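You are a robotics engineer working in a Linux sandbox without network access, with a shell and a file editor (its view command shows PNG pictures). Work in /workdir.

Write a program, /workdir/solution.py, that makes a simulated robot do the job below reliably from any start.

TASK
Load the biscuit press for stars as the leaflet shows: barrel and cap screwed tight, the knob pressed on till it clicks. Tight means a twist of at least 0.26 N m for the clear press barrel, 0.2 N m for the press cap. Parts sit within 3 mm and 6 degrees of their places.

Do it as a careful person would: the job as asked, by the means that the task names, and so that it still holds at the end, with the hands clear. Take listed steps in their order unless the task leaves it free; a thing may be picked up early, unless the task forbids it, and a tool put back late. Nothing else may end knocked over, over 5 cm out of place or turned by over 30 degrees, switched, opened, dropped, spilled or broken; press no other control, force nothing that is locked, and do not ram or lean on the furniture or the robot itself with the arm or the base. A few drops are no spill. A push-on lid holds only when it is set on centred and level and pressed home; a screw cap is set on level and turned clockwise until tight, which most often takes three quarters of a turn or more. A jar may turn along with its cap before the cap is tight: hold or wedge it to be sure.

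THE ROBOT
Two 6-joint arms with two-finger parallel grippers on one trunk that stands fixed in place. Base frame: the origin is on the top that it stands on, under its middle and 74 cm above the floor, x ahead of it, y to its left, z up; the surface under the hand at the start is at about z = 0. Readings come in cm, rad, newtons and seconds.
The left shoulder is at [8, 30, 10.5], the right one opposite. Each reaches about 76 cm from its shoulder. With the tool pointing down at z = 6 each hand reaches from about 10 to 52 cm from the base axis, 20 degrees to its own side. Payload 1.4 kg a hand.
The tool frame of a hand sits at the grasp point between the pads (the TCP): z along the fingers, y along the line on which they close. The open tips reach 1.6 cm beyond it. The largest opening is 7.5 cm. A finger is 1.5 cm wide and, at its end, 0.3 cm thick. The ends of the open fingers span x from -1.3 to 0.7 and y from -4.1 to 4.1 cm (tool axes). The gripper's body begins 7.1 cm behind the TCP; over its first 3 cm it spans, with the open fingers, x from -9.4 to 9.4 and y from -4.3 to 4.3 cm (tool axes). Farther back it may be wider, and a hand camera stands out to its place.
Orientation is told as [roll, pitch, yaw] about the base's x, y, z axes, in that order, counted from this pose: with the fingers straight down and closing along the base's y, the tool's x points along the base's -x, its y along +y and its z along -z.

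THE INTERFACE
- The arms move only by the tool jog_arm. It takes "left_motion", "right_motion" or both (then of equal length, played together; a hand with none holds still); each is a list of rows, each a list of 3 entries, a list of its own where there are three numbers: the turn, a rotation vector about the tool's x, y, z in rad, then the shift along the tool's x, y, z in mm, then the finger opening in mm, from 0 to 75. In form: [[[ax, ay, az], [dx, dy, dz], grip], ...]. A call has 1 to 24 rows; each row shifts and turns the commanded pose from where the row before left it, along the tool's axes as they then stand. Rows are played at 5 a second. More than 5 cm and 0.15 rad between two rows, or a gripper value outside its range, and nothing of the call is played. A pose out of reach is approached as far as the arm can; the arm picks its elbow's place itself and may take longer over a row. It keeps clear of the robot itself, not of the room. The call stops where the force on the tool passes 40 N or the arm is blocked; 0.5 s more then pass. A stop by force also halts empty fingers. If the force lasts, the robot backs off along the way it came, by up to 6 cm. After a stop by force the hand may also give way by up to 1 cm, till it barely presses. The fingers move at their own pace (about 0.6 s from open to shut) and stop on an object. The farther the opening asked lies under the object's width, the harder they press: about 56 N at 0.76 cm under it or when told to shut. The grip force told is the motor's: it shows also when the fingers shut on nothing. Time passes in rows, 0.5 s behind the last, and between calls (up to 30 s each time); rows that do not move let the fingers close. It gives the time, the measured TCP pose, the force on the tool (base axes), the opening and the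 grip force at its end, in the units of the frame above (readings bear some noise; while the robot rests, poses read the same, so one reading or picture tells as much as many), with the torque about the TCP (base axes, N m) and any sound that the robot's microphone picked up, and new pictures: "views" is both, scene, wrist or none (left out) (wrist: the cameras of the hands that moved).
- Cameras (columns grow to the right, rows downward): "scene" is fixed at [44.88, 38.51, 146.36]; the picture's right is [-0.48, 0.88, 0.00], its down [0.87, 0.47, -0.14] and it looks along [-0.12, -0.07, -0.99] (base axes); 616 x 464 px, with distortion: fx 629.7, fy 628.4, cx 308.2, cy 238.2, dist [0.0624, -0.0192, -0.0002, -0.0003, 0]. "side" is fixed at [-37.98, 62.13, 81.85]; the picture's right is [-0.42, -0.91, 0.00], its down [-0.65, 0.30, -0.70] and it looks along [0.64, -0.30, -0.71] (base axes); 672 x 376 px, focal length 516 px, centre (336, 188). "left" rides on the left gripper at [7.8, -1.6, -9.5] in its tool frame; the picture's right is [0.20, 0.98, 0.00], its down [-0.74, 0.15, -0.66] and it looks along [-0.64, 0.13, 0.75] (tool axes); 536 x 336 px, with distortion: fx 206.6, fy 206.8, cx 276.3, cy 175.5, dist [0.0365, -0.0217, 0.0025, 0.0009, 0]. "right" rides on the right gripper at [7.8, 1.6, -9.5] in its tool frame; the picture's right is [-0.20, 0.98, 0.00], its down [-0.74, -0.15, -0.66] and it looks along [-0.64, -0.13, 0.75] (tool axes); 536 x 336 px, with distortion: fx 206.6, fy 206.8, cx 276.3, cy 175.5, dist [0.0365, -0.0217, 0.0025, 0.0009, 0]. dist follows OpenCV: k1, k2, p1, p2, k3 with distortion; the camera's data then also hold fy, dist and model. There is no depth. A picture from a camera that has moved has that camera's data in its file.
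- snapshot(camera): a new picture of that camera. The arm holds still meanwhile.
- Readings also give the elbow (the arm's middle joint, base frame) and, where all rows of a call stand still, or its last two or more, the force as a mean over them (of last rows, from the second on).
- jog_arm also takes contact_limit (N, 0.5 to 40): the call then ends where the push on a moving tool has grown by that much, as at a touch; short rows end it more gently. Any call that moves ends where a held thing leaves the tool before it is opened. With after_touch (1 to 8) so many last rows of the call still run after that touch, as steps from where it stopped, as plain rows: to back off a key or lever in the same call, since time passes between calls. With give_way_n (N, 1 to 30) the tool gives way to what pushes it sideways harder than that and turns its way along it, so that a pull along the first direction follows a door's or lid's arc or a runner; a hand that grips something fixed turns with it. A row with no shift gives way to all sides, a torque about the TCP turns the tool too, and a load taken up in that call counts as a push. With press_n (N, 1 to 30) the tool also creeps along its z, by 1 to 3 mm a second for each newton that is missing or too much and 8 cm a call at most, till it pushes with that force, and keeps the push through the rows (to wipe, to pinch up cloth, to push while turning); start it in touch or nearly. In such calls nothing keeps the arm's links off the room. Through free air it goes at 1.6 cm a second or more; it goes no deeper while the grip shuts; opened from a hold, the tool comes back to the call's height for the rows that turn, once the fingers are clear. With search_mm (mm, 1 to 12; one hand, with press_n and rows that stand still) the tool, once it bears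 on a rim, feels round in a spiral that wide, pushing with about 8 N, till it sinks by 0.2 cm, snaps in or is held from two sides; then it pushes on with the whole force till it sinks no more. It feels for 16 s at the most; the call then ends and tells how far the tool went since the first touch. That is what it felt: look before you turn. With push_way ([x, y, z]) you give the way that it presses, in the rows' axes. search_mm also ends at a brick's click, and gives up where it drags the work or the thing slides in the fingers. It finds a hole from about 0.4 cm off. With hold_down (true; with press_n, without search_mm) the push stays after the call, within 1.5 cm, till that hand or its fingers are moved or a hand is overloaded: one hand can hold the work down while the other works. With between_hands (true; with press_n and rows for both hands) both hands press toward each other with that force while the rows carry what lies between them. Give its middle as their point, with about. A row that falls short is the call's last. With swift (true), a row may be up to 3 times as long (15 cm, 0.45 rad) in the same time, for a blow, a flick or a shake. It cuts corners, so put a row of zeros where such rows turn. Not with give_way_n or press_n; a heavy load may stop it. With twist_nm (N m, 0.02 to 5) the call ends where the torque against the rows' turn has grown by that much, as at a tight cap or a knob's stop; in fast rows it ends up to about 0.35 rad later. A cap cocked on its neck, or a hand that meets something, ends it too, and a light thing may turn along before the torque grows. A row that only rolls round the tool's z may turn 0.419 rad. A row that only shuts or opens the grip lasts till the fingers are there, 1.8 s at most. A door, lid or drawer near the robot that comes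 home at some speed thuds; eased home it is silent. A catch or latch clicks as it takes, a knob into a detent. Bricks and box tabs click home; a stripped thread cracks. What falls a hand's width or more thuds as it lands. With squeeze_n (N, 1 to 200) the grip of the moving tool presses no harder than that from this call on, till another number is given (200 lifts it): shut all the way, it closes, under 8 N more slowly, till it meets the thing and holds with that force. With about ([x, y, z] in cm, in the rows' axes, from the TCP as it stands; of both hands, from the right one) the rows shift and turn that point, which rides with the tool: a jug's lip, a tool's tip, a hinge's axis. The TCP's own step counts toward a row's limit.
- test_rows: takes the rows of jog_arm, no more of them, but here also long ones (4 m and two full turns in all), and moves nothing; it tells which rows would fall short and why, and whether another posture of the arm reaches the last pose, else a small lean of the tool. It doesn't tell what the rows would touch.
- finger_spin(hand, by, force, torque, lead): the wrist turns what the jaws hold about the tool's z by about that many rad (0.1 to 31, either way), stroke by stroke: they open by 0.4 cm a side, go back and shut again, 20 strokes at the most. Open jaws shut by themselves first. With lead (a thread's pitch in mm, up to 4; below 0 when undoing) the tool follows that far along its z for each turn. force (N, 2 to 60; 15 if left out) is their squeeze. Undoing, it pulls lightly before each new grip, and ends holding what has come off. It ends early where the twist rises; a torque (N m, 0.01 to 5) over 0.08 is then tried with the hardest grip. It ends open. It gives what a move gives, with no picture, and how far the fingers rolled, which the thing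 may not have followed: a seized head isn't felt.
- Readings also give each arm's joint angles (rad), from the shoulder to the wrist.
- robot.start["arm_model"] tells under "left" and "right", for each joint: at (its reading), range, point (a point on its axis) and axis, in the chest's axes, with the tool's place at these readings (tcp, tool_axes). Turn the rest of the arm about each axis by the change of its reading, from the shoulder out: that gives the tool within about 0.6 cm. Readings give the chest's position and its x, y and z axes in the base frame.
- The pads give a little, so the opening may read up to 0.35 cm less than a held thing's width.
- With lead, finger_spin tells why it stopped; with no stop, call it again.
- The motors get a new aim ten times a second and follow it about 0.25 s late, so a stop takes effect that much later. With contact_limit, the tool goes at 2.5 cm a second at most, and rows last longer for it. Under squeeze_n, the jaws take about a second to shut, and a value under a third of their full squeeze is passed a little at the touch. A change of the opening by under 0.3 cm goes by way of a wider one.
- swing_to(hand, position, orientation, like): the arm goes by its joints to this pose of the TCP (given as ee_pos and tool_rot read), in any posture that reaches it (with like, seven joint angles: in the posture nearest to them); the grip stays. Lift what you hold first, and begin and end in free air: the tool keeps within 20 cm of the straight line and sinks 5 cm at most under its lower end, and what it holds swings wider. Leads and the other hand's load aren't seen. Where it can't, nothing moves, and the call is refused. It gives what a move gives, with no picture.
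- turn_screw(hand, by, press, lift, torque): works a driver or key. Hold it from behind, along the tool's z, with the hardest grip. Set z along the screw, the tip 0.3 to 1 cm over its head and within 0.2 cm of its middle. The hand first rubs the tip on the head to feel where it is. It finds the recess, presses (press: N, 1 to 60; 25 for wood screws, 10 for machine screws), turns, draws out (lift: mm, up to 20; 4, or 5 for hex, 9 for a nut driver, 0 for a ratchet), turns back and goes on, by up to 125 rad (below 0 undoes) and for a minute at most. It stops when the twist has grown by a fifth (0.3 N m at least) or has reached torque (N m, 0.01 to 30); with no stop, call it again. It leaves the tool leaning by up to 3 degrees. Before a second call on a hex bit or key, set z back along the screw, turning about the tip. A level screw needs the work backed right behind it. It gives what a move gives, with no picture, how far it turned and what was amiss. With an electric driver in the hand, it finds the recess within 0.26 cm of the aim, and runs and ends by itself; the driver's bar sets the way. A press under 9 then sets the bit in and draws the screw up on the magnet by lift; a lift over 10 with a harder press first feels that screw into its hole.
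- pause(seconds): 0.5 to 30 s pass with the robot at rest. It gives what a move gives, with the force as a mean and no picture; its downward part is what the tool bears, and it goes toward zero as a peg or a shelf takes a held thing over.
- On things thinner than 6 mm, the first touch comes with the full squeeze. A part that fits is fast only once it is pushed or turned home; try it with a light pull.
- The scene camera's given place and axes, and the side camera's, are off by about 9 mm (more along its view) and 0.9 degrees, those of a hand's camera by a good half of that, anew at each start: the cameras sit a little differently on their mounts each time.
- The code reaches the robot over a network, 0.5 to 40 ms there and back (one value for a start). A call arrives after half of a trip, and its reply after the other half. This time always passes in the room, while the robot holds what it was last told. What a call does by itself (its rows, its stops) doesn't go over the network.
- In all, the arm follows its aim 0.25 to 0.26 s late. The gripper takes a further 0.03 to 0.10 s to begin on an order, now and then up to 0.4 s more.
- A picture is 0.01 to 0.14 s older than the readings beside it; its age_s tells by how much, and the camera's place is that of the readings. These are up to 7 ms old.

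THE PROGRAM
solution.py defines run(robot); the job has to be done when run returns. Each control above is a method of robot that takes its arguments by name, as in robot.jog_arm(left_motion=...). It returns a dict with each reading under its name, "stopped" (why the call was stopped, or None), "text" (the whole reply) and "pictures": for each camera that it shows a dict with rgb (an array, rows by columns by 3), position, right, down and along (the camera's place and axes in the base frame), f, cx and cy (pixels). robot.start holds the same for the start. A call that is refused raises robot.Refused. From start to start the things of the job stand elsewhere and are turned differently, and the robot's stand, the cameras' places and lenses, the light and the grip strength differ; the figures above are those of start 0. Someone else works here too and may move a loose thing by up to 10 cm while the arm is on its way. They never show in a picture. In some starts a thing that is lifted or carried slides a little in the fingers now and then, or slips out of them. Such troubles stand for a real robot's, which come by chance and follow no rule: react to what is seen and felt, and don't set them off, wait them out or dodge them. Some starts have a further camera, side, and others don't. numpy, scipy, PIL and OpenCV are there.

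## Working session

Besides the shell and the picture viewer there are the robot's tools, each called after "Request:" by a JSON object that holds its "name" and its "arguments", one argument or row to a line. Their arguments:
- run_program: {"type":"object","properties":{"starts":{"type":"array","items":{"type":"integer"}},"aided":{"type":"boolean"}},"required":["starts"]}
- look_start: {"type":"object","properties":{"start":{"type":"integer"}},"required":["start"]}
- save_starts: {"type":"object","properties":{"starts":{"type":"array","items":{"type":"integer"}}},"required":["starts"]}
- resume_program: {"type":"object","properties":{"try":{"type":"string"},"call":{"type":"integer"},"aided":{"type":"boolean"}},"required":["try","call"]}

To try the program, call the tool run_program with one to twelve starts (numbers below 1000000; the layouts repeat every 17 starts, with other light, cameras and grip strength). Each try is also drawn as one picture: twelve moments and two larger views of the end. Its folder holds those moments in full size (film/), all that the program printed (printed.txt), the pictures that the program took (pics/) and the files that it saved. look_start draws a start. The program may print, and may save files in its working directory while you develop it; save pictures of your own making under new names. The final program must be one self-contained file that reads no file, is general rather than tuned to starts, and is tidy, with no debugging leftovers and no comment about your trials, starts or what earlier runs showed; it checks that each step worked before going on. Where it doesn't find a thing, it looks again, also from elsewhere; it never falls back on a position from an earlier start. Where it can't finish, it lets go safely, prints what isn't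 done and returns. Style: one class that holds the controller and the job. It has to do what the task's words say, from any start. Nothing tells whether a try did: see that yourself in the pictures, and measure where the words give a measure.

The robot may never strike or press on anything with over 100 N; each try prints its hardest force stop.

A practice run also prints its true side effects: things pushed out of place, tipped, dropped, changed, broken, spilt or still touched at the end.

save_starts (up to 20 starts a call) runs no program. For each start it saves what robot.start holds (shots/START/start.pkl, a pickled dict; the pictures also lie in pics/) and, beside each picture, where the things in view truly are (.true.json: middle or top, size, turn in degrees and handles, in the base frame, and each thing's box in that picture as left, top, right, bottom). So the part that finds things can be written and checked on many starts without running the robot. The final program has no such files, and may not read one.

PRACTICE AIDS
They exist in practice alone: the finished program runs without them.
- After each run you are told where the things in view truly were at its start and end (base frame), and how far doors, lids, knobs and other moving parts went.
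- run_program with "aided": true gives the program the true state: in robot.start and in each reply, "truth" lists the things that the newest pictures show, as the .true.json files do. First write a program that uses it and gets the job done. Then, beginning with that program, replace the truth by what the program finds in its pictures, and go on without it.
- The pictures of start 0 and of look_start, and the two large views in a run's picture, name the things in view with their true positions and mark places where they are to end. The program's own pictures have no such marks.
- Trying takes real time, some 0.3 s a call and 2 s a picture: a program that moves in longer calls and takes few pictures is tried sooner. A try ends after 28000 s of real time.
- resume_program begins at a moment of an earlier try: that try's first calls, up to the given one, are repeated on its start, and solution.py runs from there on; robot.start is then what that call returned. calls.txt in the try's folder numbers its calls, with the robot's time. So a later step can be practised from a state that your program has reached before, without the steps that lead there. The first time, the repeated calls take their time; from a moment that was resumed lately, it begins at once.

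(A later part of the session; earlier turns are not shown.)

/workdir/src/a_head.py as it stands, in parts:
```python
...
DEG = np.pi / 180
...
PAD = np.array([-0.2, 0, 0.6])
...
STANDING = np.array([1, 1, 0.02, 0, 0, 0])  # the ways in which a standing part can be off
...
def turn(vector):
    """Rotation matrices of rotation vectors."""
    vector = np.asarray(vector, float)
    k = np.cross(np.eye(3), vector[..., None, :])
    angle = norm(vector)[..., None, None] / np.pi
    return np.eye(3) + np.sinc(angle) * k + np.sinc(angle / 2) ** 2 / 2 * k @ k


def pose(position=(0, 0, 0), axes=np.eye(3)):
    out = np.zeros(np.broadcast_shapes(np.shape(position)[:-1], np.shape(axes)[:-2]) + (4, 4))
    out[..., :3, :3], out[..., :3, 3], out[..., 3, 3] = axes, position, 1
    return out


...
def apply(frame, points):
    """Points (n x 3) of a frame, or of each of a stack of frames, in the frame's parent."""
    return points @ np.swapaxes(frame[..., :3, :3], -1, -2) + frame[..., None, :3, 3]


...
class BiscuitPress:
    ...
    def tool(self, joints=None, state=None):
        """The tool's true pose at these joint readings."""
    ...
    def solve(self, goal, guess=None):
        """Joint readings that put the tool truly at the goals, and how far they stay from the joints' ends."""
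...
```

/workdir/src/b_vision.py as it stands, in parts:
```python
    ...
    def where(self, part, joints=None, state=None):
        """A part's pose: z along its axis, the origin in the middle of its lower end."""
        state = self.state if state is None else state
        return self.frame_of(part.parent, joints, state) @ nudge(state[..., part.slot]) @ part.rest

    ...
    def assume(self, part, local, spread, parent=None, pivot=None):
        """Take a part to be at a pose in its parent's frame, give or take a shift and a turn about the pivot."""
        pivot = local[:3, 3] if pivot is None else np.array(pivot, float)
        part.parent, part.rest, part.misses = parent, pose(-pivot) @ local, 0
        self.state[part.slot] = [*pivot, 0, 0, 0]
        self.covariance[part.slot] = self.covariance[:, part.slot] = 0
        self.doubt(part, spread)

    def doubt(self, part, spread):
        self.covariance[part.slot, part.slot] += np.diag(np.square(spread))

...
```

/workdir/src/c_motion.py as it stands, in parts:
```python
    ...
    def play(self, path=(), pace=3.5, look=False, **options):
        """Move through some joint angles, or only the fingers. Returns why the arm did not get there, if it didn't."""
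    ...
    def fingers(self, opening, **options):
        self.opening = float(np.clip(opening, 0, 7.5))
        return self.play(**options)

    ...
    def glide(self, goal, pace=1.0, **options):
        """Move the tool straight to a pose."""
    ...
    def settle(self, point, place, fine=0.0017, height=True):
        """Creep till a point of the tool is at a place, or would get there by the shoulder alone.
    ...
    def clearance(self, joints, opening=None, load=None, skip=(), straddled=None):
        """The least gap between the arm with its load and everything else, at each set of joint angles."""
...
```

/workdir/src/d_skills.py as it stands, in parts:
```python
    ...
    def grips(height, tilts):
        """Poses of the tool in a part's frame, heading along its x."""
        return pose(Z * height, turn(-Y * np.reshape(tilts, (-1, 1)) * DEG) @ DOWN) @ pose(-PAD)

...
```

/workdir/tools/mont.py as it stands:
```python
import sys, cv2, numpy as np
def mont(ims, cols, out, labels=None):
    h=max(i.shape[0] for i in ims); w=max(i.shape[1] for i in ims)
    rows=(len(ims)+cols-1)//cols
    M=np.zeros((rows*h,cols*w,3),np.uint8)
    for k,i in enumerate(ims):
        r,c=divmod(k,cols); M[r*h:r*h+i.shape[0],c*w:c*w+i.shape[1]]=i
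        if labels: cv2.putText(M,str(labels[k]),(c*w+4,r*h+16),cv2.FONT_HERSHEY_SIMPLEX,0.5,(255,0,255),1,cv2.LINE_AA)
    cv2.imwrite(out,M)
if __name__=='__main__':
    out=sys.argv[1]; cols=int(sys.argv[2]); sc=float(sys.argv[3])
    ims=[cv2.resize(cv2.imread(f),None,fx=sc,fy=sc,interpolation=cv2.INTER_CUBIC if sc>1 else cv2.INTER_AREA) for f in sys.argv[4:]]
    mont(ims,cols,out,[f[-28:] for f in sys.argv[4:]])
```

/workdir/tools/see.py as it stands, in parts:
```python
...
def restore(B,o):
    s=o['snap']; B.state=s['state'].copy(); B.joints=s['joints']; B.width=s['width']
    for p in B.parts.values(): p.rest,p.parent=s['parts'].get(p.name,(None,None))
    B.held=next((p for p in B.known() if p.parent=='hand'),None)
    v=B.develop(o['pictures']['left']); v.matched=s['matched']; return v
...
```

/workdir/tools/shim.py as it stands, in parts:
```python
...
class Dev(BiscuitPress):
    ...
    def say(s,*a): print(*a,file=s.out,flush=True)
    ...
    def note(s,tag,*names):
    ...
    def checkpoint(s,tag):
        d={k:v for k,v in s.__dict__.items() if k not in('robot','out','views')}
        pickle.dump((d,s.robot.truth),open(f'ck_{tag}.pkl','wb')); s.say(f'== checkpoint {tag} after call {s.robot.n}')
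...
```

```bash
cd /workdir; cat src/d_skills.py; cat tools/shim.py; cat exp5.py; cat build.sh
```

```text
    # ------------------------------------------------------------------ picking and placing

    @staticmethod
    def grips(height, tilts):
        """Poses of the tool in a part's frame, heading along its x."""
        return pose(Z * height, turn(-Y * np.reshape(tilts, (-1, 1)) * DEG) @ DOWN) @ pose(-PAD)

    def rate(self, goals, rise, **clearance):
        """Joint angles for poses of the tool, and their merit, given that the tool comes down by `rise`."""
        joints, room = self.solve(goals)
        merit, usable = np.full(room.shape, -np.inf), room > 0.03
        if usable.any():
            low = joints[usable]
            high, high_room = self.solve(pose(Z * rise) @ goals[usable], low)
            gap = self.clearance(np.stack([low, (low + high) / 2, high]), **clearance).min(0)
            posture = 0.5 * np.abs(low[:, 5]) + 1.5 * np.abs(low[:, 4] - np.pi / 2)
            spare = np.minimum(np.minimum(room[usable], high_room), 0.1)
            merit[usable] = np.where((gap > 0.2) & (spare > 0), 2 * np.sqrt(np.clip(gap, 0, 3)) - posture + 8 * spare, -np.inf)
        return joints, merit

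    def best(self, joints, merit):
        """The index of the best joint angles that the robot itself also finds possible."""
        for flat in np.argsort(-merit, axis=None)[:25]:
            index = np.unravel_index(flat, merit.shape)
            if np.isfinite(merit[index]) and self.allowed(joints[index]):
                return index
        return None

    def allowed(self, joints):
        up, down = self.column(self.joints)[0][-1], self.column(joints)[0][-1]
        poses = self.reading(np.vstack([self.aim, np.linspace(up, down, 5), (down + joints) / 2, joints]))
        steps = change(np.eye(4), inverse(poses[:-1]) @ poses[1:])
        text = self.robot.test_rows(left_motion=[[step[3:].tolist(), (step[:3] * 10).tolist(), 10 * self.opening]
                                                 for step in steps])['text']
        self.tested = text
        return f'row {len(steps)}' not in text

    def stations(self, place, local, rise, **clearance):
        """For each heading of an upright part at a place: the tool's joint angles, and their merit."""
        return self.rate(pose(place, turn(HEADINGS[:, None] * Z)) @ inverse(local), rise, **clearance)

    def approach_opening(self, part):
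        return min(GRIPS[part.name][1] + 2.6, 7.5)

    def plan_pick(self, part, height, tilts):
        """The best way to take a part: the turn about its axis and the tool's pose in its frame."""
        spins, grips = pose(axes=turn(HEADINGS[:, None] * Z)), self.grips(height, tilts)
        goals = self.where(part) @ spins[:, None] @ grips
        joints, merit = self.rate(goals, 1.5, opening=self.approach_opening(part), straddled=part)
        merit = np.where(np.abs(goals[..., 2, 1]) < 0.1, merit - 0.02 * np.abs(tilts - np.min(tilts)), -np.inf)
        index = self.best(joints, merit)
        return index and (spins[index[0]], grips[index[1]])

    def pick(self, part, spin, grip):
        """Take a part with a planned grip, and lift it a little."""
        def goal(rise=0.0):
            return pose(Z * rise) @ self.where(part) @ spin @ grip

        top = apply(self.where(part), self.load(part, np.eye(4)))[:, 2].max()
        over = top - apply(goal(), np.array([[-0.9, 0, 1.6], [0.7, 0, 1.6]]))[:, 2].min()
        self.opening = self.approach_opening(part)
        self.doubt(part, 0.3 * STANDING)
        self.travel(self.reach(goal(over + 2))[0])
        self.glide(goal(over + 0.4), look=True)
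        self.settle(PAD, apply(goal(over + 0.4), PAD[None])[0], fine=0.005)
        self.glide(goal(), look=True)
        self.settle(PAD, apply(goal(), PAD[None])[0], fine=0.0025 if part.height > 1 else 0.0012)
        before = inverse(self.tool()) @ self.where(part) @ spin
        self.fingers(0, squeeze_n=25)
        self.note('closed')
        local = inverse(grip)
        shift = (apply(before, grip[None, :3, 3]) - apply(local, grip[None, :3, 3]))[0] * [1, 0, 1]
        self.assume(part, pose(shift) @ local, [0.12, 0.04, 0.1, 1 * DEG, 3 * DEG, 0.5 * DEG], 'hand', PAD)
        self.held = part
        self.glide(pose(Z * 2.5) @ self.tool(), look=True)

    def bring(self, place, heading):
        """The tool's pose that sets the held part upright at a place."""
        return pose(place, turn(Z * heading)) @ inverse(self.grasped())

    def release(self, spread, parent=None, local=None):
        part, self.held = self.held, None
        self.assume(part, local, spread, parent)
        self.doubt(self.parts['foot'], 0.2 * STANDING)
        self.fingers(self.width + 1.6)

    def put(self, place):
        """Stand the held part on the table."""
        part, local = self.held, self.grasped()
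        index = self.best(*self.stations(place, local, 1.5, opening=self.approach_opening(part)))
        heading = HEADINGS[index[0]]
        self.travel(self.reach(self.bring(place + 2 * Z, heading))[0])
        self.glide(self.bring(place + 0.6 * Z, heading))
        self.glide(self.bring(place - 0.25 * Z, heading), pace=0.4)
        self.note('put')
        self.release(0.4 * STANDING, local=pose(self.where(part)[:3, 3] * [1, 1, 0]))
        self.glide(pose(Z * 3) @ self.tool(), look=True, pace=2)

    def mouth(self, target):
        return apply(self.where(target), Z[None] * target.height)[0]

    def line_up(self, target, entry=0.0):
        """Hold the part level just over the target, so that the shoulder alone lowers it into the mouth."""
        index = self.best(*self.stations(self.mouth(target), self.grasped(), 1.5, opening=self.width, skip=[target.name]))
        if index is None:
            raise Failed('no room')
        heading = HEADINGS[index[0]]
        self.doubt(self.parts['foot'], 0.2 * STANDING)
        self.travel(self.reach(self.bring(self.mouth(target) + revolve(3, 2.5, heading), heading))[0])
        self.note('aside')
        self.glide(self.bring(self.mouth(target) + (1.3 + entry) * Z, heading), look=True)
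        self.note('above')
        joints = self.reach(self.bring(self.mouth(target) + entry * Z, heading))[0]
        self.shift(joints - self.joints - [0, 0.45 / (norm(self.mouth(target)[:2] - self.base[:2]) - 2), 0, 0, 0, 0], pace=1)
        for count in range(4):
            if self.settle(self.grasped()[:3, 3], self.mouth(target) + entry * Z, height=False) and count:
                break
            self.look()
            self.note('lined')
        return heading

    def enter(self, target, depth):
        self.shift(self.trim(self.grasped()[:3, 3], self.mouth(target) - depth * Z) * [0, 1, 0, 0, 0, 0], pace=0.25)

    def survey(self):
        self.look(self.robot.start)
        self.glide(pose(Z * 3.5) @ self.tool(), pace=2)
        for radius, bearing, tilt, roll in SURVEY:
            goal = pose(self.base + revolve(radius, 16.3, bearing * DEG),
                        turn(Z * bearing * DEG) @ turn(-Y * tilt * DEG) @ DOWN @ turn(Z * roll * DEG))
            self.play(np.linspace(self.joints, self.reach(goal)[0], 3)[1:], 4.5, look=True)
        self.surveying = False



# ===================================================================== development shim
import pickle, time, traceback
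NAMES={'press foot':'foot','star disc':'star disc','sealing ring':'ring','clear press barrel':'barrel','roll of chilled dough':'dough','plunger':'plunger','press cap':'cap','brass stop sleeve':'sleeve','palm knob':'knob','ribbon disc':'ribbon disc','clover disc':'clover disc'}
np.set_printoptions(precision=2,suppress=True,linewidth=200)
class Logged:
    def __init__(s,robot):
        s.r=robot; s.start=robot.start; s.Refused=robot.Refused; s.log=[]; s.truth={}; s.fresh=set(); s.keep('start',{},robot.start); s.n=0
    def keep(s,name,kw,o):
        d={k:v for k,v in o.items() if not k.startswith('right')}; d['call']=name; d['kw']=kw; s.log.append(d)
        if o.get('pictures'):
            s.fresh=set()
            for t in o.get('truth') or []: s.truth[NAMES.get(t['name'],t['name'])]=t; s.fresh.add(NAMES.get(t['name'],t['name']))
    def __getattr__(s,name):
        def f(**kw):
            o=getattr(s.r,name)(**kw); s.keep(name,kw,o); s.n+=1; return o
        return f
class Dev(BiscuitPress):
    def __init__(s,robot):
        s.out=open('dev.txt','w'); s.seeded=set(); super().__init__(robot)
    def say(s,*a): print(*a,file=s.out,flush=True)
    def look(s,reply=None):
        if SEED: s.seed()
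        v=super().look(reply)
        s.robot.log[-1]['snap']=dict(state=s.state.copy(),parts={p.name:(p.rest,p.parent) for p in s.known()},joints=v.joints,width=v.width,shown=v.shown,matched=v.matched)
        return v
    def seed(s):
        for n,t in s.robot.truth.items():
            if n in s.seeded: continue
            s.seeded.add(n); c=np.array(t['centre'])
            if n in s.parts and t['tilt']==0: s.assume(s.parts[n],pose([*c[:2],t['foot_top_z'][0]]),0.4*STANDING)
            if n=='disc rest': s.rest=pose([*c[:2],0],turn(Z*t['yaw']*DEG))
            if n=='leaflet': s.leaflet=pose([*c[:2],0],turn(Z*(t['yaw']+180)*DEG))@pose([0,9.65,0],turn(X*35.5*DEG))
    def note(s,tag,*names):
        o=s.reply; line=f"[{s.robot.n}] {tag} t={o['time_s']:.0f} tcp={s.tool()[:3,3]} F={o['left_ft_force']} T={o['left_wrist_torque']} w={s.width} g={o['left_grasp_force']}"+(f" STOP {o['stopped']}" if o['stopped'] else '')
        ex=[l for l in o['text'].split('\n') if not l.startswith(('left_','right_','chest','left joints','time_s','pictures','truth'))]
        if ex: line+=' '+str(ex)
        if s.robot.log[-1].get('pictures'):
            for n in dict.fromkeys([*names,*([s.held.name] if s.held else []),*getattr(s,'watch',())]):
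                p=s.parts[n]
                if n in s.robot.fresh and p.rest is not None:
                    t=s.robot.truth[n]; W=s.where(p); c=apply(W,Z[None]*p.height/2)[0]; sh=s.views[-1].shown.get(n)
                    line+=f"\n      {n}: true {t['centre']} tilt {t['tilt']} yaw {t['yaw']} est-true {c-t['centre']} tilt {np.arccos(min(1,W[2,2]))/DEG:.1f}"+(f" ev {sh.score:.2f}/{sh.share:.1f}" if sh else '')
        s.say(line)
    def checkpoint(s,tag):
        d={k:v for k,v in s.__dict__.items() if k not in('robot','out','views')}
        pickle.dump((d,s.robot.truth),open(f'ck_{tag}.pkl','wb')); s.say(f'== checkpoint {tag} after call {s.robot.n}')
    def restore(s,path):
        d,tr=pickle.load(open(path,'rb')); s.__dict__.update(d); s.robot.truth={**tr,**s.robot.truth}
def run(robot):
    r=Logged(robot); d=Dev(r)
    try: experiment(d)
    except Exception: d.say(traceback.format_exc()); print(traceback.format_exc()[-300:])
    finally: pickle.dump(r.log,open('log.pkl','wb'))
SEED=True
def take(d,name,tilts=None):
    p=d.parts[name]; h,w,ts=GRIPS[name]; plan=d.plan_pick(p,h,np.array(tilts or ts)); d.pick(p,*plan); d.note('picked '+name); return p
def stroke(d,angle,**kw):
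    T=d.tool(); c=d.where(d.parts['foot'])[:3,3]
    a=np.linspace(0,angle,2+int(abs(angle)/0.1))[1:]
    q,ok=d.reach(pose(c,turn(a[:,None]*Z))@pose(-c)@T)
    if 'press_n' in kw: kw['push_way']=(T[:3,:3].T@-Z).tolist()
    return d.play(q[ok],**kw)
def experiment(d):
    d.survey()
    foot=take(d,'foot'); d.put(np.array([32,21,0.])); d.watch=['foot']; d.note('foot put')
    for n,z in (('star disc',1.6),('ring',2.0)):
        p=take(d,n); tips=apply(d.tool(),np.array([[-0.9,0,1.6],[0.7,0,1.6]]))[:,2].min(); e=d.where(p)[2,3]-tips+0.22
        h=d.line_up(foot,e); d.enter(foot,-e); d.note('low')
        d.release([.1,.1,.1,0,0,0],'foot',pose(Z*z)); d.glide(pose(Z*3)@d.tool(),look=True); d.note('released',n)
    p=take(d,'barrel'); h=d.line_up(foot); d.heading=h
    d.enter(foot,0.3); d.note('entered')
    d.glide(d.bring(d.mouth(foot)-1.2*Z,h),pace=.4,look=True); d.note('down')
    d.checkpoint('down')
    for k in range(4):
        stroke(d,-0.4,press_n=8,twist_nm=0.3,look=True); d.note('turn')
    d.checkpoint('turned')
#!/bin/bash
cd /workdir; cat src/[a-z]_*.py tools/shim.py $1 > solution.py; python3 -m pyflakes solution.py 2>/dev/null | head; python3 -c "import ast;ast.parse(open('solution.py').read())"
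```

```bash
cd /workdir; cat tools/fake.py; cat tools/see.py; ls runs; tail -30 runs/009_start1/dev.txt | cut -c1-260; tail -8 runs/009_start1/calls.txt | cut -c1-200; cat shots/1/pics/000_scene.true.json | head -c 3500
```

```text
# kinematic stand-in for the robot: checks planning only
import sys,os,glob,json,pickle
exec(open('/workdir/solution.py').read())
def things(s):
    T={}
    for f in glob.glob(f'/workdir/shots/{s}/pics/*.true.json'):
        for t in json.load(open(f))['things']: T[t['name']]=t
    return list(T.values())
class Fake:
    class Refused(Exception): pass
    def __init__(s,n,truth=None):
        s.start=pickle.load(open(f'/workdir/shots/{n}/start.pkl','rb')); s.start['truth']=truth or things(n); s.start.setdefault('stopped',None); s.start.setdefault('text','')
        s.B=BiscuitPress(s); s.q=s.B.joints; s.T=s.B.reading(s.q); s.t=0; s.w=7.5; s.calls=0; s.pics=0
    def reply(s,text='',pic=False):
        return {'left_joint angles':np.insert(s.q,2,0),'left_grip_width':s.w,'stopped':None,'text':text,'time_s':s.t,'left_ft_force':[0,0,0],'left_wrist_torque':[0,0,0],'left_grasp_force':0,'pictures':{'left':None} if pic else {}}
    def jog_arm(s,left_motion,views=None,**kw):
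        assert 1<=len(left_motion)<=24; text=''; s.calls+=1; s.pics+=bool(views)
        for r,d,g in left_motion:
            assert norm(np.array(r))<=0.15 and norm(np.array(d))<=50 and 0<=g<=75,(r,d,g)
            s.T=s.T@pose(np.array(d)/10,turn(r)); q,room=s.B.solve(s.T,s.q); s.t+=.2
            if room<0: text='out of reach'; s.q=np.clip(q,*s.B.limits.T); s.T=s.B.reading(s.q); print('  short',room,q); break
            s.q=q; s.w=g/10
        s.t+=.5; return s.reply(text,views)
    def snapshot(s,camera): s.pics+=1; return {'pictures':{'left':None}}
    def test_rows(s,left_motion): return {'text':'fine'}
class Blind(Dev):
    def look(s,reply=None): s.seed(); v=Record(shown={},joints=s.joints,matched=[]); s.views=[v]; return v
    def say(s,*a):
        if VERB: print(*a)
VERB=True
if __name__=='__main__':
    os.chdir('/tmp'); FRICTION*=0
    for n in map(int,sys.argv[1:]):
        t0=time.time(); f=Fake(n); d=Blind(Logged(f)); experiment(d); print(n,f.calls,f.pics,f.t,time.time()-t0)
# see.py RUN scale cols calls|all [x0,y0,x1,y1] [raw]: wrist pictures with the filter's overlay
import sys,pickle,glob; sys.path.insert(0,'/workdir/tools')
exec(''.join(open(f).read() for f in sorted(glob.glob('/workdir/src/[a-z]_*.py'))))
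from mont import mont
def load(run):
    L=pickle.load(open(run+'/log.pkl','rb'))
    st=L[0] if 'arm_model' in L[0] and 'left' in (L[0].get('pictures') or {}) else pickle.load(open('/workdir/shots/1/start.pkl','rb'))
    return L,BiscuitPress(Record(start=st))
def restore(B,o):
    s=o['snap']; B.state=s['state'].copy(); B.joints=s['joints']; B.width=s['width']
    for p in B.parts.values(): p.rest,p.parent=s['parts'].get(p.name,(None,None))
    B.held=next((p for p in B.known() if p.parent=='hand'),None)
    v=B.develop(o['pictures']['left']); v.matched=s['matched']; return v
def overlay(B,v,rgb,k,box,raw=False):
    x0,y0,x1,y1=box; im=cv2.resize(rgb[y0:y1,x0:x1,::-1],None,fx=k,fy=k,interpolation=cv2.INTER_CUBIC)
    if not raw:
      for n,s in B.predict(v,B.state,[p.name for p in B.known()]).items():
        for u in B.project(s.points)-[x0,y0]: cv2.circle(im,tuple(np.round(((u+.5)*k-.5)*16).astype(int)),9,(0,200,0) if n in v.matched else (255,0,255),-1,cv2.LINE_AA,4)
    return im
if __name__=='__main__':
    L,B=load(sys.argv[1]); k=float(sys.argv[2]); ok=[i for i,o in enumerate(L) if 'snap' in o and 'left' in (o.get('pictures') or {})]
    a=sys.argv[4]; idx=ok if a=='all' else [i for i in ok if int(a.split('-')[0])<=i<=int(a.split('-')[1])] if '-' in a else [min(ok,key=lambda i:abs(i-int(x))) for x in a.split(',')]
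    box=list(map(int,sys.argv[5].split(','))) if len(sys.argv)>5 else (0,0,536,336)
    mont([overlay(B,restore(B,L[i]),L[i]['pictures']['left']['rgb'],k,box,len(sys.argv)>6) for i in idx],int(sys.argv[3]),'/workdir/out/m.png',idx)
002_start5
004_start1
005_start6
006_start0
006_start11
006_start13
006_start3
006_start5
006_start7
007_start1
007_start6
008_start1
009_start1
[89] aside t=109 tcp=[35.96 18.24 15.95] F=[-1.8, -0.4, -1.4] T=[-0.02, -0.01, -0.03] w=5.1 g=25.2
      barrel: true [36.5, 18.0, 11.1] tilt 1 yaw -171.0 est-true [-0.19  0.16 -0.01] tilt 0.4 ev 0.54/0.9
      foot: true [33.6, 19.0, 1.6] tilt 0 yaw -133.0 est-true [-0.2   0.13 -0.  ] tilt 0.0 ev 0.60/0.3
[90] above t=110 tcp=[32.95 19.34 14.6 ] F=[1.9, -0.2, -0.3] T=[0.01, 0.01, 0.03] w=5.1 g=25.3
      barrel: true [33.4, 19.1, 9.7] tilt 1 yaw -171.0 est-true [-0.16  0.2   0.04] tilt 0.6 ev 0.59/0.9
      foot: true [33.6, 19.0, 1.6] tilt 0 yaw -133.0 est-true [-0.19  0.13 -0.  ] tilt 0.0 ev 0.65/0.6
[95] lined t=114 tcp=[32.94 19.23 13.86] F=[-0.6, 0.3, -0.4] T=[-0.02, -0.02, 0.0] w=5.1 g=25.1
      barrel: true [33.5, 18.9, 9.0] tilt 1 yaw -171.0 est-true [-0.16  0.2   0.  ] tilt 1.1 ev 0.62/0.9
      foot: true [33.6, 19.0, 1.6] tilt 0 yaw -133.0 est-true [-0.19  0.13 -0.  ] tilt 0.0 ev 0.61/0.6
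[97] lined t=114 tcp=[32.95 19.26 13.86] F=[-1.0, 0.0, -0.5] T=[0.03, 0.01, -0.02] w=5.1 g=25.4
      barrel: true [33.5, 18.9, 9.0] tilt 1 yaw -171.0 est-true [-0.15  0.23  0.  ] tilt 1.0 ev 0.63/0.9
      foot: true [33.6, 19.0, 1.6] tilt 0 yaw -133.0 est-true [-0.19  0.14 -0.  ] tilt 0.0 ev 0.64/0.6
[98] entered t=116 tcp=[33.02 19.23 13.32] F=[-0.9, 0.1, 0.6] T=[-0.06, -0.02, -0.02] w=5.1 g=25.1
[99] down t=117 tcp=[33.03 19.22 13.34] F=[-1.0, 1.0, 8.3] T=[-0.08, 0.09, -0.01] w=5.1 g=24.9
      barrel: true [33.5, 19.0, 8.5] tilt 0 yaw -171.0 est-true [-0.1   0.11 -0.01] tilt 0.6 ev 0.59/0.9
      foot: true [33.5, 19.0, 1.6] tilt 0 yaw -133.0 est-true [-0.1   0.14 -0.  ] tilt 0.0 ev 0.55/0.7
== checkpoint down after call 99
[100] turn t=119 tcp=[33.22 19.39 13.37] F=[0.0, 0.4, 6.4] T=[-0.06, 0.15, 0.03] w=5.1 g=24.9
      barrel: true [33.8, 18.6, 8.5] tilt 0 yaw 166.0 est-true [-0.18  0.39  0.04] tilt 2.2 ev 0.55/0.8
      foot: true [33.8, 18.6, 1.6] tilt 0 yaw -155.0 est-true [-0.4   0.52  0.  ] tilt 0.0 ev 0.53/0.6
[101] turn t=120 tcp=[33.44 19.21 13.32] F=[-1.2, 0.9, 5.4] T=[-0.08, 0.18, 0.0] w=5.1 g=25.3
      barrel: true [34.0, 18.3, 8.5] tilt 0 yaw 144.0 est-true [-0.3   0.39 -0.  ] tilt 2.2 ev 0.56/0.9
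      foot: true [34.0, 18.3, 1.6] tilt 0 yaw -162.0 est-true [-0.6   0.82  0.01] tilt 0.0 ev 0.54/0.6
[102] turn t=121 tcp=[33.53 19.27 13.21] F=[-1.6, -0.3, 8.3] T=[-0.05, -0.03, 0.06] w=5.1 g=24.5
      barrel: true [34.0, 18.3, 8.5] tilt 0 yaw 121.0 est-true [-0.42  0.34 -0.13] tilt 2.6 ev 0.59/0.8
      foot: true [34.0, 18.3, 1.6] tilt 0 yaw -162.0 est-true [-0.6   0.82  0.01] tilt 0.0 ev 0.50/0.6
[103] turn t=123 tcp=[33.56 19.36 13.09] F=[-1.8, 0.1, 7.1] T=[-0.04, -0.14, 0.06] w=5.1 g=24.4
      barrel: true [34.1, 18.3, 8.5] tilt 0 yaw 97.0 est-true [-0.7   0.45 -0.28] tilt 2.7 ev 0.58/0.8
      foot: true [34.0, 18.3, 1.6] tilt 0 yaw -162.0 est-true [-0.59  0.81  0.  ] tilt 0.0 ev 0.47/0.6
== checkpoint turned after call 103
96 114.3 s jog_arm
97 114.3 s snapshot
98 115.8 s jog_arm
99 117.1 s jog_arm
100 118.6 s jog_arm
101 120.0 s jog_arm
102 121.4 s jog_arm
103 122.9 s jog_arm
{"time_s": 0.0, "things": [{"name": "press foot", "centre": [36.0, 27.3, 1.6], "size": [7.4, 7.4, 3.2], "yaw": -130.0, "tilt": 0, "foot_top_z": [0.0, 3.2], "box": [296, 246, 328, 278]}, {"name": "star disc", "centre": [50.0, 19.6, 2.0], "size": [4.9, 4.9, 0.4], "yaw": 178.0, "tilt": 0, "foot_top_z": [1.8, 2.2], "box": [350, 298, 372, 319]}, {"name": "sealing ring", "centre": [50.5, 34.3, 2.0], "size": [5.0, 5.0, 0.4], "yaw": 178.0, "tilt": 0, "foot_top_z": [1.8, 2.2], "box": [373, 242, 392, 261]}, {"name": "roll of chilled dough", "centre": [66.8, 1.9, 4.5], "size": [4.1, 4.1, 9.0], "yaw": -164.0, "tilt": 0, "foot_top_z": [0.0, 9.0], "box": [403, 393, 430, 421]}, {"name": "plunger", "centre": [24.8, 30.7, 5.0], "size": [4.2, 4.2, 9.9], "yaw": -170.0, "tilt": 0, "foot_top_z": [0.0, 9.9], "box": [263, 216, 281, 245]}, {"name": "brass stop sleeve", "centre": [33.3, 35.7, 1.1], "size": [2.0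, 2.0, 2.2], "yaw": -46.0, "tilt": 0, "foot_top_z": [0.0, 2.2], "box": [308, 222, 316, 233]}, {"name": "clear press barrel", "centre": [21.7, 22.5, 5.5], "size": [5.2, 5.2, 11.0], "yaw": -151.0, "tilt": 0, "foot_top_z": [0.0, 11.0], "box": [231, 232, 259, 273]}, {"name": "press cap", "centre": [33.5, 8.9, 1.4], "size": [6.0, 6.0, 2.8], "yaw": 53.0, "tilt": 0, "foot_top_z": [0.0, 2.8], "box": [261, 317, 288, 345]}, {"name": "palm knob", "centre": [12.4, 18.6, 1.7], "size": [4.0, 4.0, 3.4], "yaw": -52.0, "tilt": 0, "foot_top_z": [0.0, 3.4], "box": [194, 253, 211, 271]}, {"name": "clover disc", "centre": [50.3, 26.9, 2.0], "size": [4.9, 4.9, 0.4], "yaw": 178.0, "tilt": 0, "foot_top_z": [1.8, 2.2], "box": [360, 269, 382, 289]}, {"name": "disc rest", "centre": [50.2, 23.3, 0.9], "size": [29.0, 6.0, 1.8], "yaw": 88.0, "tilt": 0, "foot_top_z": [0.0, 1.8], "box": [332, 240, 397, 359]}, {"name": "leaflet", "centre": [39.8, -13.1, 13.3], "size": [42.0, 19.3, 26.5], "yaw": -168.0, "tilt": 0, "foot_top_z": [0.0, 26.5], "box": [126, 380, 380, 479]}, {"name": "ribbon disc", "centre": [49.8, 12.2, 2.0], "size": [4.9, 4.9, 0.4], "yaw": 178.0, "tilt": 0, "foot_top_z": [1.8, 2.2], "box": [339, 328, 361, 350]}, {"name": "dough dish", "centre": [63.0, 15.5, 0.5], "size": [9.2, 9.2, 0.9], "yaw": -180.0, "tilt": 0, "foot_top_z": [0.0, 0.9], "box": [390, 324, 434, 366]}]}
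```

View /workdir/start0/pics/000_side.png

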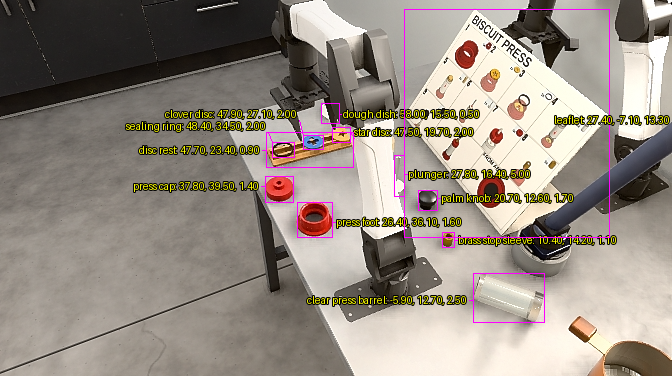

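```bash
cd /workdir; cat > exp6.py <<'EOF'
SEED=False
def stroke(d,angle,c=None,**kw):
    T=d.tool(); c=d.where(d.parts['foot'])[:3,3] if c is None else c
    a=np.linspace(0,angle,2+int(abs(angle)/0.1))[1:]
    q,room=d.solve(pose(c,turn(a[:,None]*Z))@pose(-c)@T,d.joints); ok=np.cumprod(room>0.02).astype(bool)
    if 'press_n' in kw: kw['push_way']=(T[:3,:3].T@-Z).tolist()
    d.say('   stroke',angle,ok.sum(),len(ok),d.joints)
    if not ok.any(): return 'end'
    return d.play(q[ok],**kw)
def experiment(d):
    d.restore('/workdir/runs/009_start1/ck_turned.pkl'); d.views=[]
    foot,bar=d.parts['foot'],d.parts['barrel']
    for rnd in range(4):
        # let go, look, turn back, regrip
        d.held=None; d.assume(bar,pose(Z*3.0),[.05,.05,.3,.01,.01,0],'foot'); d.doubt(foot,0.5*STANDING)
        d.fingers(7.5); d.glide(pose(Z*0.3)@d.tool(),look=True); d.note('open','barrel')
        grip=d.grips(9.9,[15])[0]
        hs=np.arange(-180,180,5)*DEG
        q,room=d.solve(d.where(bar)@pose(axes=turn(hs[:,None]*Z))@grip)
        ok=room>0.03; gap=d.clearance(q,straddled=bar,skip=['foot'])
        d.say('  ok',[(int(h/DEG),round(j[5],2),round(g,1)) for h,j,g,o in zip(hs,q,gap,ok) if o][::4])
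        T=d.tool(); now=np.arctan2(*(-T[1::-1,0])); d.say('now',now/DEG,d.joints)
        stroke(d,2.4,look=True); d.note('back','barrel')
        T=d.tool(); now=np.arctan2(*(-T[1::-1,0]))
        goal=lambda: pose(d.where(bar)[:3,3],turn(Z*now))@grip
        d.glide(goal(),look=True); d.settle(PAD,apply(goal(),PAD[None])[0],fine=0.002)
        d.fingers(0,squeeze_n=40,look=True); d.note('gripped','barrel')
        d.checkpoint(f'g{rnd}')
        for k in range(3):
            r=stroke(d,-0.8,press_n=15,twist_nm=0.35,look=True); d.note('turn','barrel')
            if r: d.say(r); return
EOF
./build.sh exp6.py
```

```text
(no output)
```

Request:
{"name": "resume_program", "arguments": {
  "try": "009_start1",
  "call": 103,
  "aided": true
}}

```text
start 1: the program ran to its end; ended at 207 s after 48 calls; force stops 0; side effects: none; picture: runs/010_start1/film.png
truly, at the start (base frame, cm): press foot middle [36.0, 27.3, 1.6], turned -130.0 degrees; star disc middle [50.0, 19.6, 2.0], turned 178.0 degrees; sealing ring middle [50.5, 34.3, 2.0], turned 178.0 degrees; roll of chilled dough middle [66.8, 1.9, 4.5], turned -164.0 degrees; plunger middle [24.8, 30.7, 5.0], turned -170.0 degrees; brass stop sleeve middle [33.3, 35.7, 1.1], turned -46.0 degrees; clear press barrel middle [21.7, 22.5, 5.5], turned -151.0 degrees; press cap middle [33.5, 8.9, 1.4], turned 53.0 degrees; palm knob middle [12.4, 18.6, 1.7], turned -52.0 degrees; clover disc middle [50.3, 26.9, 2.0], turned 178.0 degrees; disc rest middle [50.2, 23.3, 0.9], turned 88.0 degrees; leaflet middle [39.8, -13.1, 13.3], turned -168.0 degrees; ribbon disc middle [49.8, 12.2, 2.0], turned 178.0 degrees; dough dish middle [63.0, 15.5, 0.5], turned -180.0 degrees
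truly, at the end (base frame, cm): press foot middle [51.0, 19.9, 3.5], turned 111.0 degrees; star disc middle [50.4, 19.6, 3.3], turned 107.0 degrees; sealing ring middle [50.0, 19.5, 3.4], turned 125.0 degrees; roll of chilled dough middle [66.8, 1.9, 4.5], turned -164.0 degrees; plunger middle [24.8, 30.7, 5.0], turned -170.0 degrees; brass stop sleeve middle [33.3, 35.7, 1.1], turned -46.0 degrees; clear press barrel middle [44.8, 17.1, 3.0], turned -82.0 degrees; press cap middle [37.8, 5.3, 1.4], turned 51.0 degrees; palm knob middle [12.4, 18.6, 1.7], turned -52.0 degrees; leaflet middle [39.8, -13.1, 13.3], turned -168.0 degrees; disc rest middle [55.2, 24.2, 0.9], turned 105.0 degrees; ribbon disc middle [58.5, 13.4, 2.0], turned -169.0 degrees; clover disc middle [54.1, 27.7, 2.0], turned -165.0 degrees; dough dish middle [65.1, 16.2, 0.5], turned -178.0 degrees
```

```bash
cd /workdir; cat runs/010_start1/dev.txt | cut -c1-330 | head -70
```

```text
[2] open t=125 tcp=[33.47 19.43 11.65] F=[0.0, -0.8, 0.4] T=[0.0, 0.01, -0.01] w=7.45 g=0.0
      barrel: true [34.0, 18.3, 8.5] tilt 0 yaw 97.0 est-true [-0.32  0.51 -0.12] tilt 0.3 ev 0.62/1.0
      foot: true [34.0, 18.3, 1.6] tilt 0 yaw -162.0 est-true [-0.32  0.47  0.01] tilt 0.0 ev 0.54/0.7
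  ok [(-130, np.float64(-1.95), np.float64(4.0)), (-110, np.float64(-1.59), np.float64(4.0)), (-90, np.float64(-1.23), np.float64(4.0)), (-70, np.float64(-0.87), np.float64(4.0)), (-50, np.float64(-0.53), np.float64(4.0)), (-29, np.float64(-0.18), np.float64(4.0)), (-10, np.float64(0.16), np.float64(4.0)), (10, np.float64(0.51),
now -110.51929594438978 [ 0.34  0.11  1.71  1.33  1.21 -1.67]
   stroke 2.4 24 24 [ 0.34  0.11  1.71  1.33  1.21 -1.67]
[3] back t=129 tcp=[33.15 18.46 10.15] F=[-0.2, -0.3, -0.6] T=[0.01, 0.03, -0.03] w=7.45 g=0.0
      barrel: true [34.0, 18.3, 8.5] tilt 0 yaw 97.0 est-true [-0.16  0.33 -0.07] tilt 0.2 ev 0.48/0.9
      foot: true [34.0, 18.3, 1.6] tilt 0 yaw -162.0 est-true [-0.19  0.29 -0.02] tilt 0.0 ev 0.50/0.7
[12] gripped t=138 tcp=[33.55 18.44 13.56] F=[-0.4, -0.6, -0.1] T=[0.07, 0.04, 0.0] w=5.06 g=36.1
      barrel: true [34.0, 18.4, 8.5] tilt 0 yaw 97.0 est-true [-0.14  0.18 -0.07] tilt 0.2 ev 0.50/0.9
      foot: true [34.0, 18.3, 1.6] tilt 0 yaw -162.0 est-true [-0.15  0.25 -0.02] tilt 0.0 ev 0.54/0.7
== checkpoint g0 after call 12
   stroke -0.8 9 9 [ 0.41 -0.01  1.76  1.13  1.75  0.78]
[13] turn t=140 tcp=[33.51 18.74 13.55] F=[-2.3, -0.3, 13.0] T=[0.17, 0.02, 0.04] w=5.06 g=35.9
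      barrel: true [33.9, 18.4, 8.4] tilt 0 yaw 51.0 est-true [-0.05  0.18  0.03] tilt 0.2 ev 0.64/0.9
      foot: true [33.9, 18.3, 1.6] tilt 0 yaw -166.0 est-true [-0.07  0.24 -0.02] tilt 0.0 ev 0.59/0.7
   stroke -0.8 9 9 [ 0.39 -0.07  1.84  0.99  1.54 -0.03]
[14] turn t=142 tcp=[33.77 18.88 13.47] F=[-3.2, 0.9, 13.0] T=[0.04, -0.1, 0.05] w=5.06 g=36.0
      barrel: true [34.0, 18.3, 8.4] tilt 1 yaw 6.0 est-true [-0.15  0.28  0.02] tilt 0.2 ev 0.70/0.9
      foot: true [33.9, 18.3, 1.6] tilt 0 yaw -166.0 est-true [-0.07  0.24 -0.02] tilt 0.0 ev 0.61/0.6
   stroke -0.8 9 9 [ 0.35 -0.02  1.78  1.1   1.3  -0.82]
[15] turn t=144 tcp=[34.02 18.9  13.5 ] F=[-2.9, 1.3, 13.6] T=[-0.07, -0.16, 0.05] w=5.06 g=36.2
      barrel: true [34.0, 18.3, 8.4] tilt 1 yaw -39.0 est-true [-0.15  0.28  0.02] tilt 0.2 ev 0.67/0.9
      foot: true [34.0, 18.3, 1.6] tilt 0 yaw -167.0 est-true [-0.17  0.24 -0.02] tilt 0.0 ev 0.61/0.6
[17] open t=146 tcp=[34.99 18.72  9.  ] F=[0.3, -0.1, 1.3] T=[-0.02, -0.04, 0.0] w=7.5 g=0.3
      barrel: true [34.0, 18.3, 8.4] tilt 0 yaw -39.0 est-true [-0.09  0.17 -0.04] tilt 0.6 ev 0.63/0.7
      foot: true [34.0, 18.3, 1.6] tilt 0 yaw -167.0 est-true [-0.16  0.21 -0.02] tilt 0.0 ev 0.67/0.7
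  ok [(-135, np.float64(-2.02), np.float64(4.0)), (-115, np.float64(-1.66), np.float64(4.0)), (-95, np.float64(-1.3), np.float64(4.0)), (-75, np.float64(-0.94), np.float64(4.0)), (-55, np.float64(-0.59), np.float64(4.0)), (-35, np.float64(-0.25), np.float64(4.0)), (-14, np.float64(0.09), np.float64(4.0)), (5, np.float64(0.44), n
now -111.63345842905923 [ 0.35  0.21  1.7   1.29  1.22 -1.69]
   stroke 2.4 24 24 [ 0.35  0.21  1.7   1.29  1.22 -1.69]
[18] back t=151 tcp=[33.7  19.26  7.47] F=[-1.8, 1.5, 7.5] T=[-0.01, 0.09, 0.0] w=7.5 g=0.7
      barrel: true [35.0, 18.0, 8.4] tilt 0 yaw 91.0 est-true [-0.92  0.4  -0.03] tilt 0.7 ev 0.50/0.7
      foot: true [35.0, 18.0, 1.6] tilt 0 yaw -151.0 est-true [-1.02  0.45 -0.01] tilt 0.0 ev 0.60/0.7
[23] gripped t=157 tcp=[33.66 18.18 13.29] F=[-0.5, -0.2, -0.6] T=[-0.03, 0.03, 0.04] w=5.06 g=35.5
      barrel: true [35.4, 18.7, 8.5] tilt 0 yaw 90.0 est-true [-1.32 -0.3  -0.13] tilt 0.7 ev 0.12/0.9
      foot: true [35.4, 18.7, 1.6] tilt 0 yaw -152.0 est-true [-1.42 -0.25 -0.01] tilt 0.0 ev 0.20/0.7
== checkpoint g1 after call 23
   stroke -0.8 9 9 [0.43 0.02 1.75 1.14 1.76 0.76]
[24] turn t=159 tcp=[34.32 18.74 12.21] F=[0.8, 0.7, 11.2] T=[-0.21, 0.01, 0.01] w=5.06 g=36.2
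      barrel: true [37.1, 17.4, 8.5] tilt 1 yaw 45.0 est-true [-2.95  1.03 -0.06] tilt 0.9 ev 0.36/0.9
      foot: true [37.1, 17.5, 1.6] tilt 1 yaw 176.0 est-true [-3.09  0.91 -0.01] tilt 0.0 ev 0.41/0.4
   stroke -0.8 9 9 [ 0.41 -0.05  1.85  0.9   1.58 -0.03]
[25] turn t=161 tcp=[34.79 17.44 11.29] F=[1.0, 0.5, 13.9] T=[-0.24, 0.18, 0.05] w=5.06 g=36.3
      barrel: true [37.9, 15.1, 8.5] tilt 1 yaw -1.0 est-true [-3.66  3.34 -0.02] tilt 1.1 ev 0.34/0.8
      foot: true [38.0, 15.1, 1.7] tilt 1 yaw 138.0 est-true [-3.92  3.29 -0.08] tilt 0.0 ev 0.13/0.2
   stroke -0.8 9 9 [ 0.35  0.01  1.81  0.93  1.22 -0.84]
[26] turn t=164 tcp=[33.95 17.12 11.66] F=[3.5, -1.1, 15.7] T=[-0.07, 0.08, 0.06] w=5.06 g=35.7
      barrel: true [35.7, 13.4, 8.5] tilt 2 yaw -47.0 est-true [-1.45  5.03 -0.02] tilt 1.1 ev 0.31/0.7
      foot: true [35.8, 13.3, 1.7] tilt 2 yaw 101.0 est-true [-1.72  5.08 -0.08] tilt 0.0 ev 0.35/0.1
[28] open t=166 tcp=[30.56 20.77  7.06] F=[0.2, -0.6, 0.2] T=[-0.05, 0.03, 0.04] w=7.49 g=0.1
      barrel: true [32.3, 14.1, 8.4] tilt 0 yaw -37.0 est-true [ 0.33  2.56 -3.27] tilt 3.0 ev 0.33/0.6
      foot: true [32.3, 14.1, 1.6] tilt 0 yaw 111.0 est-true [0.6  2.05 0.06] tilt 0.0 ev 0.36/0.6
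  ok [(-135, np.float64(-1.97), np.float64(4.0)), (-115, np.float64(-1.61), np.float64(4.0)), (-95, np.float64(-1.24), np.float64(4.0)), (-75, np.float64(-0.89), np.float64(4.0)), (-55, np.float64(-0.54), np.float64(4.0)), (-35, np.float64(-0.19), np.float64(4.0)), (-14, np.float64(0.15), np.float64(4.0)), (5, np.float64(0.49), 
now -99.97554457263836 [ 0.27  0.3   1.73  1.49  1.1  -1.78]
   stroke 2.4 24 24 [ 0.27  0.3   1.73  1.49  1.1  -1.78]
[29] back t=171 tcp=[28.31 13.55  4.95] F=[-0.2, 1.3, 2.7] T=[0.11, -0.05, -0.07] w=7.49 g=0.1
      barrel: true [34.0, 15.8, 8.4] tilt 0 yaw 25.0 est-true [-1.21  0.77 -3.08] tilt 3.3 ev 0.00/0.1
      foot: true [34.0, 15.8, 1.6] tilt 0 yaw 168.0 est-true [-0.89  0.19  0.11] tilt 0.0 ev 0.38/0.8
[35] gripped t=180 tcp=[32.74 16.37 10.42] F=[0.8, 0.5, 0.3] T=[-0.01, 0.0, 0.02] w=0.0 g=11.9
      barrel: true [38.2, 19.0, 8.4] tilt 0 yaw 41.0 est-true [-5.41 -2.43 -3.08] tilt 3.4 ev 0.08/0.3
      foot: true [38.2, 19.0, 1.6] tilt 0 yaw -176.0 est-true [-5.09 -3.01  0.11] tilt 0.0 ev 0.00/0.7
== checkpoint g2 after call 35
   stroke -0.8 9 9 [0.51 0.02 1.85 1.05 1.81 0.92]
[36] turn t=182 tcp=[33.52 16.19  7.33] F=[-0.2, -0.4, 0.7] T=[0.05, -0.01, -0.02] w=0.0 g=11.5
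      barrel: true [39.6, 18.9, 8.4] tilt 0 yaw 42.0 est-true [-6.81 -2.33 -3.08] tilt 3.4 ev 0.00/0.2
      foot: true [39.6, 18.9, 1.6] tilt 0 yaw -177.0 est-true [-6.49 -2.91  0.11] tilt 0.0 ev 0.00/0.7
   stroke -0.8 9 9 [ 0.49 -0.01  2.02  0.75  1.61  0.1 ]
[37] turn t=184 tcp=[37.6  15.57  5.27] F=[-0.4, 1.6, 8.6] T=[-0.13, -0.28, 0.06] w=0.0 g=11.8
      barrel: true [42.0, 15.3, 8.7] tilt 4 yaw 12.0 est-true [-9.21  1.27 -3.38] tilt 3.4 ev 0.15/0.2
```

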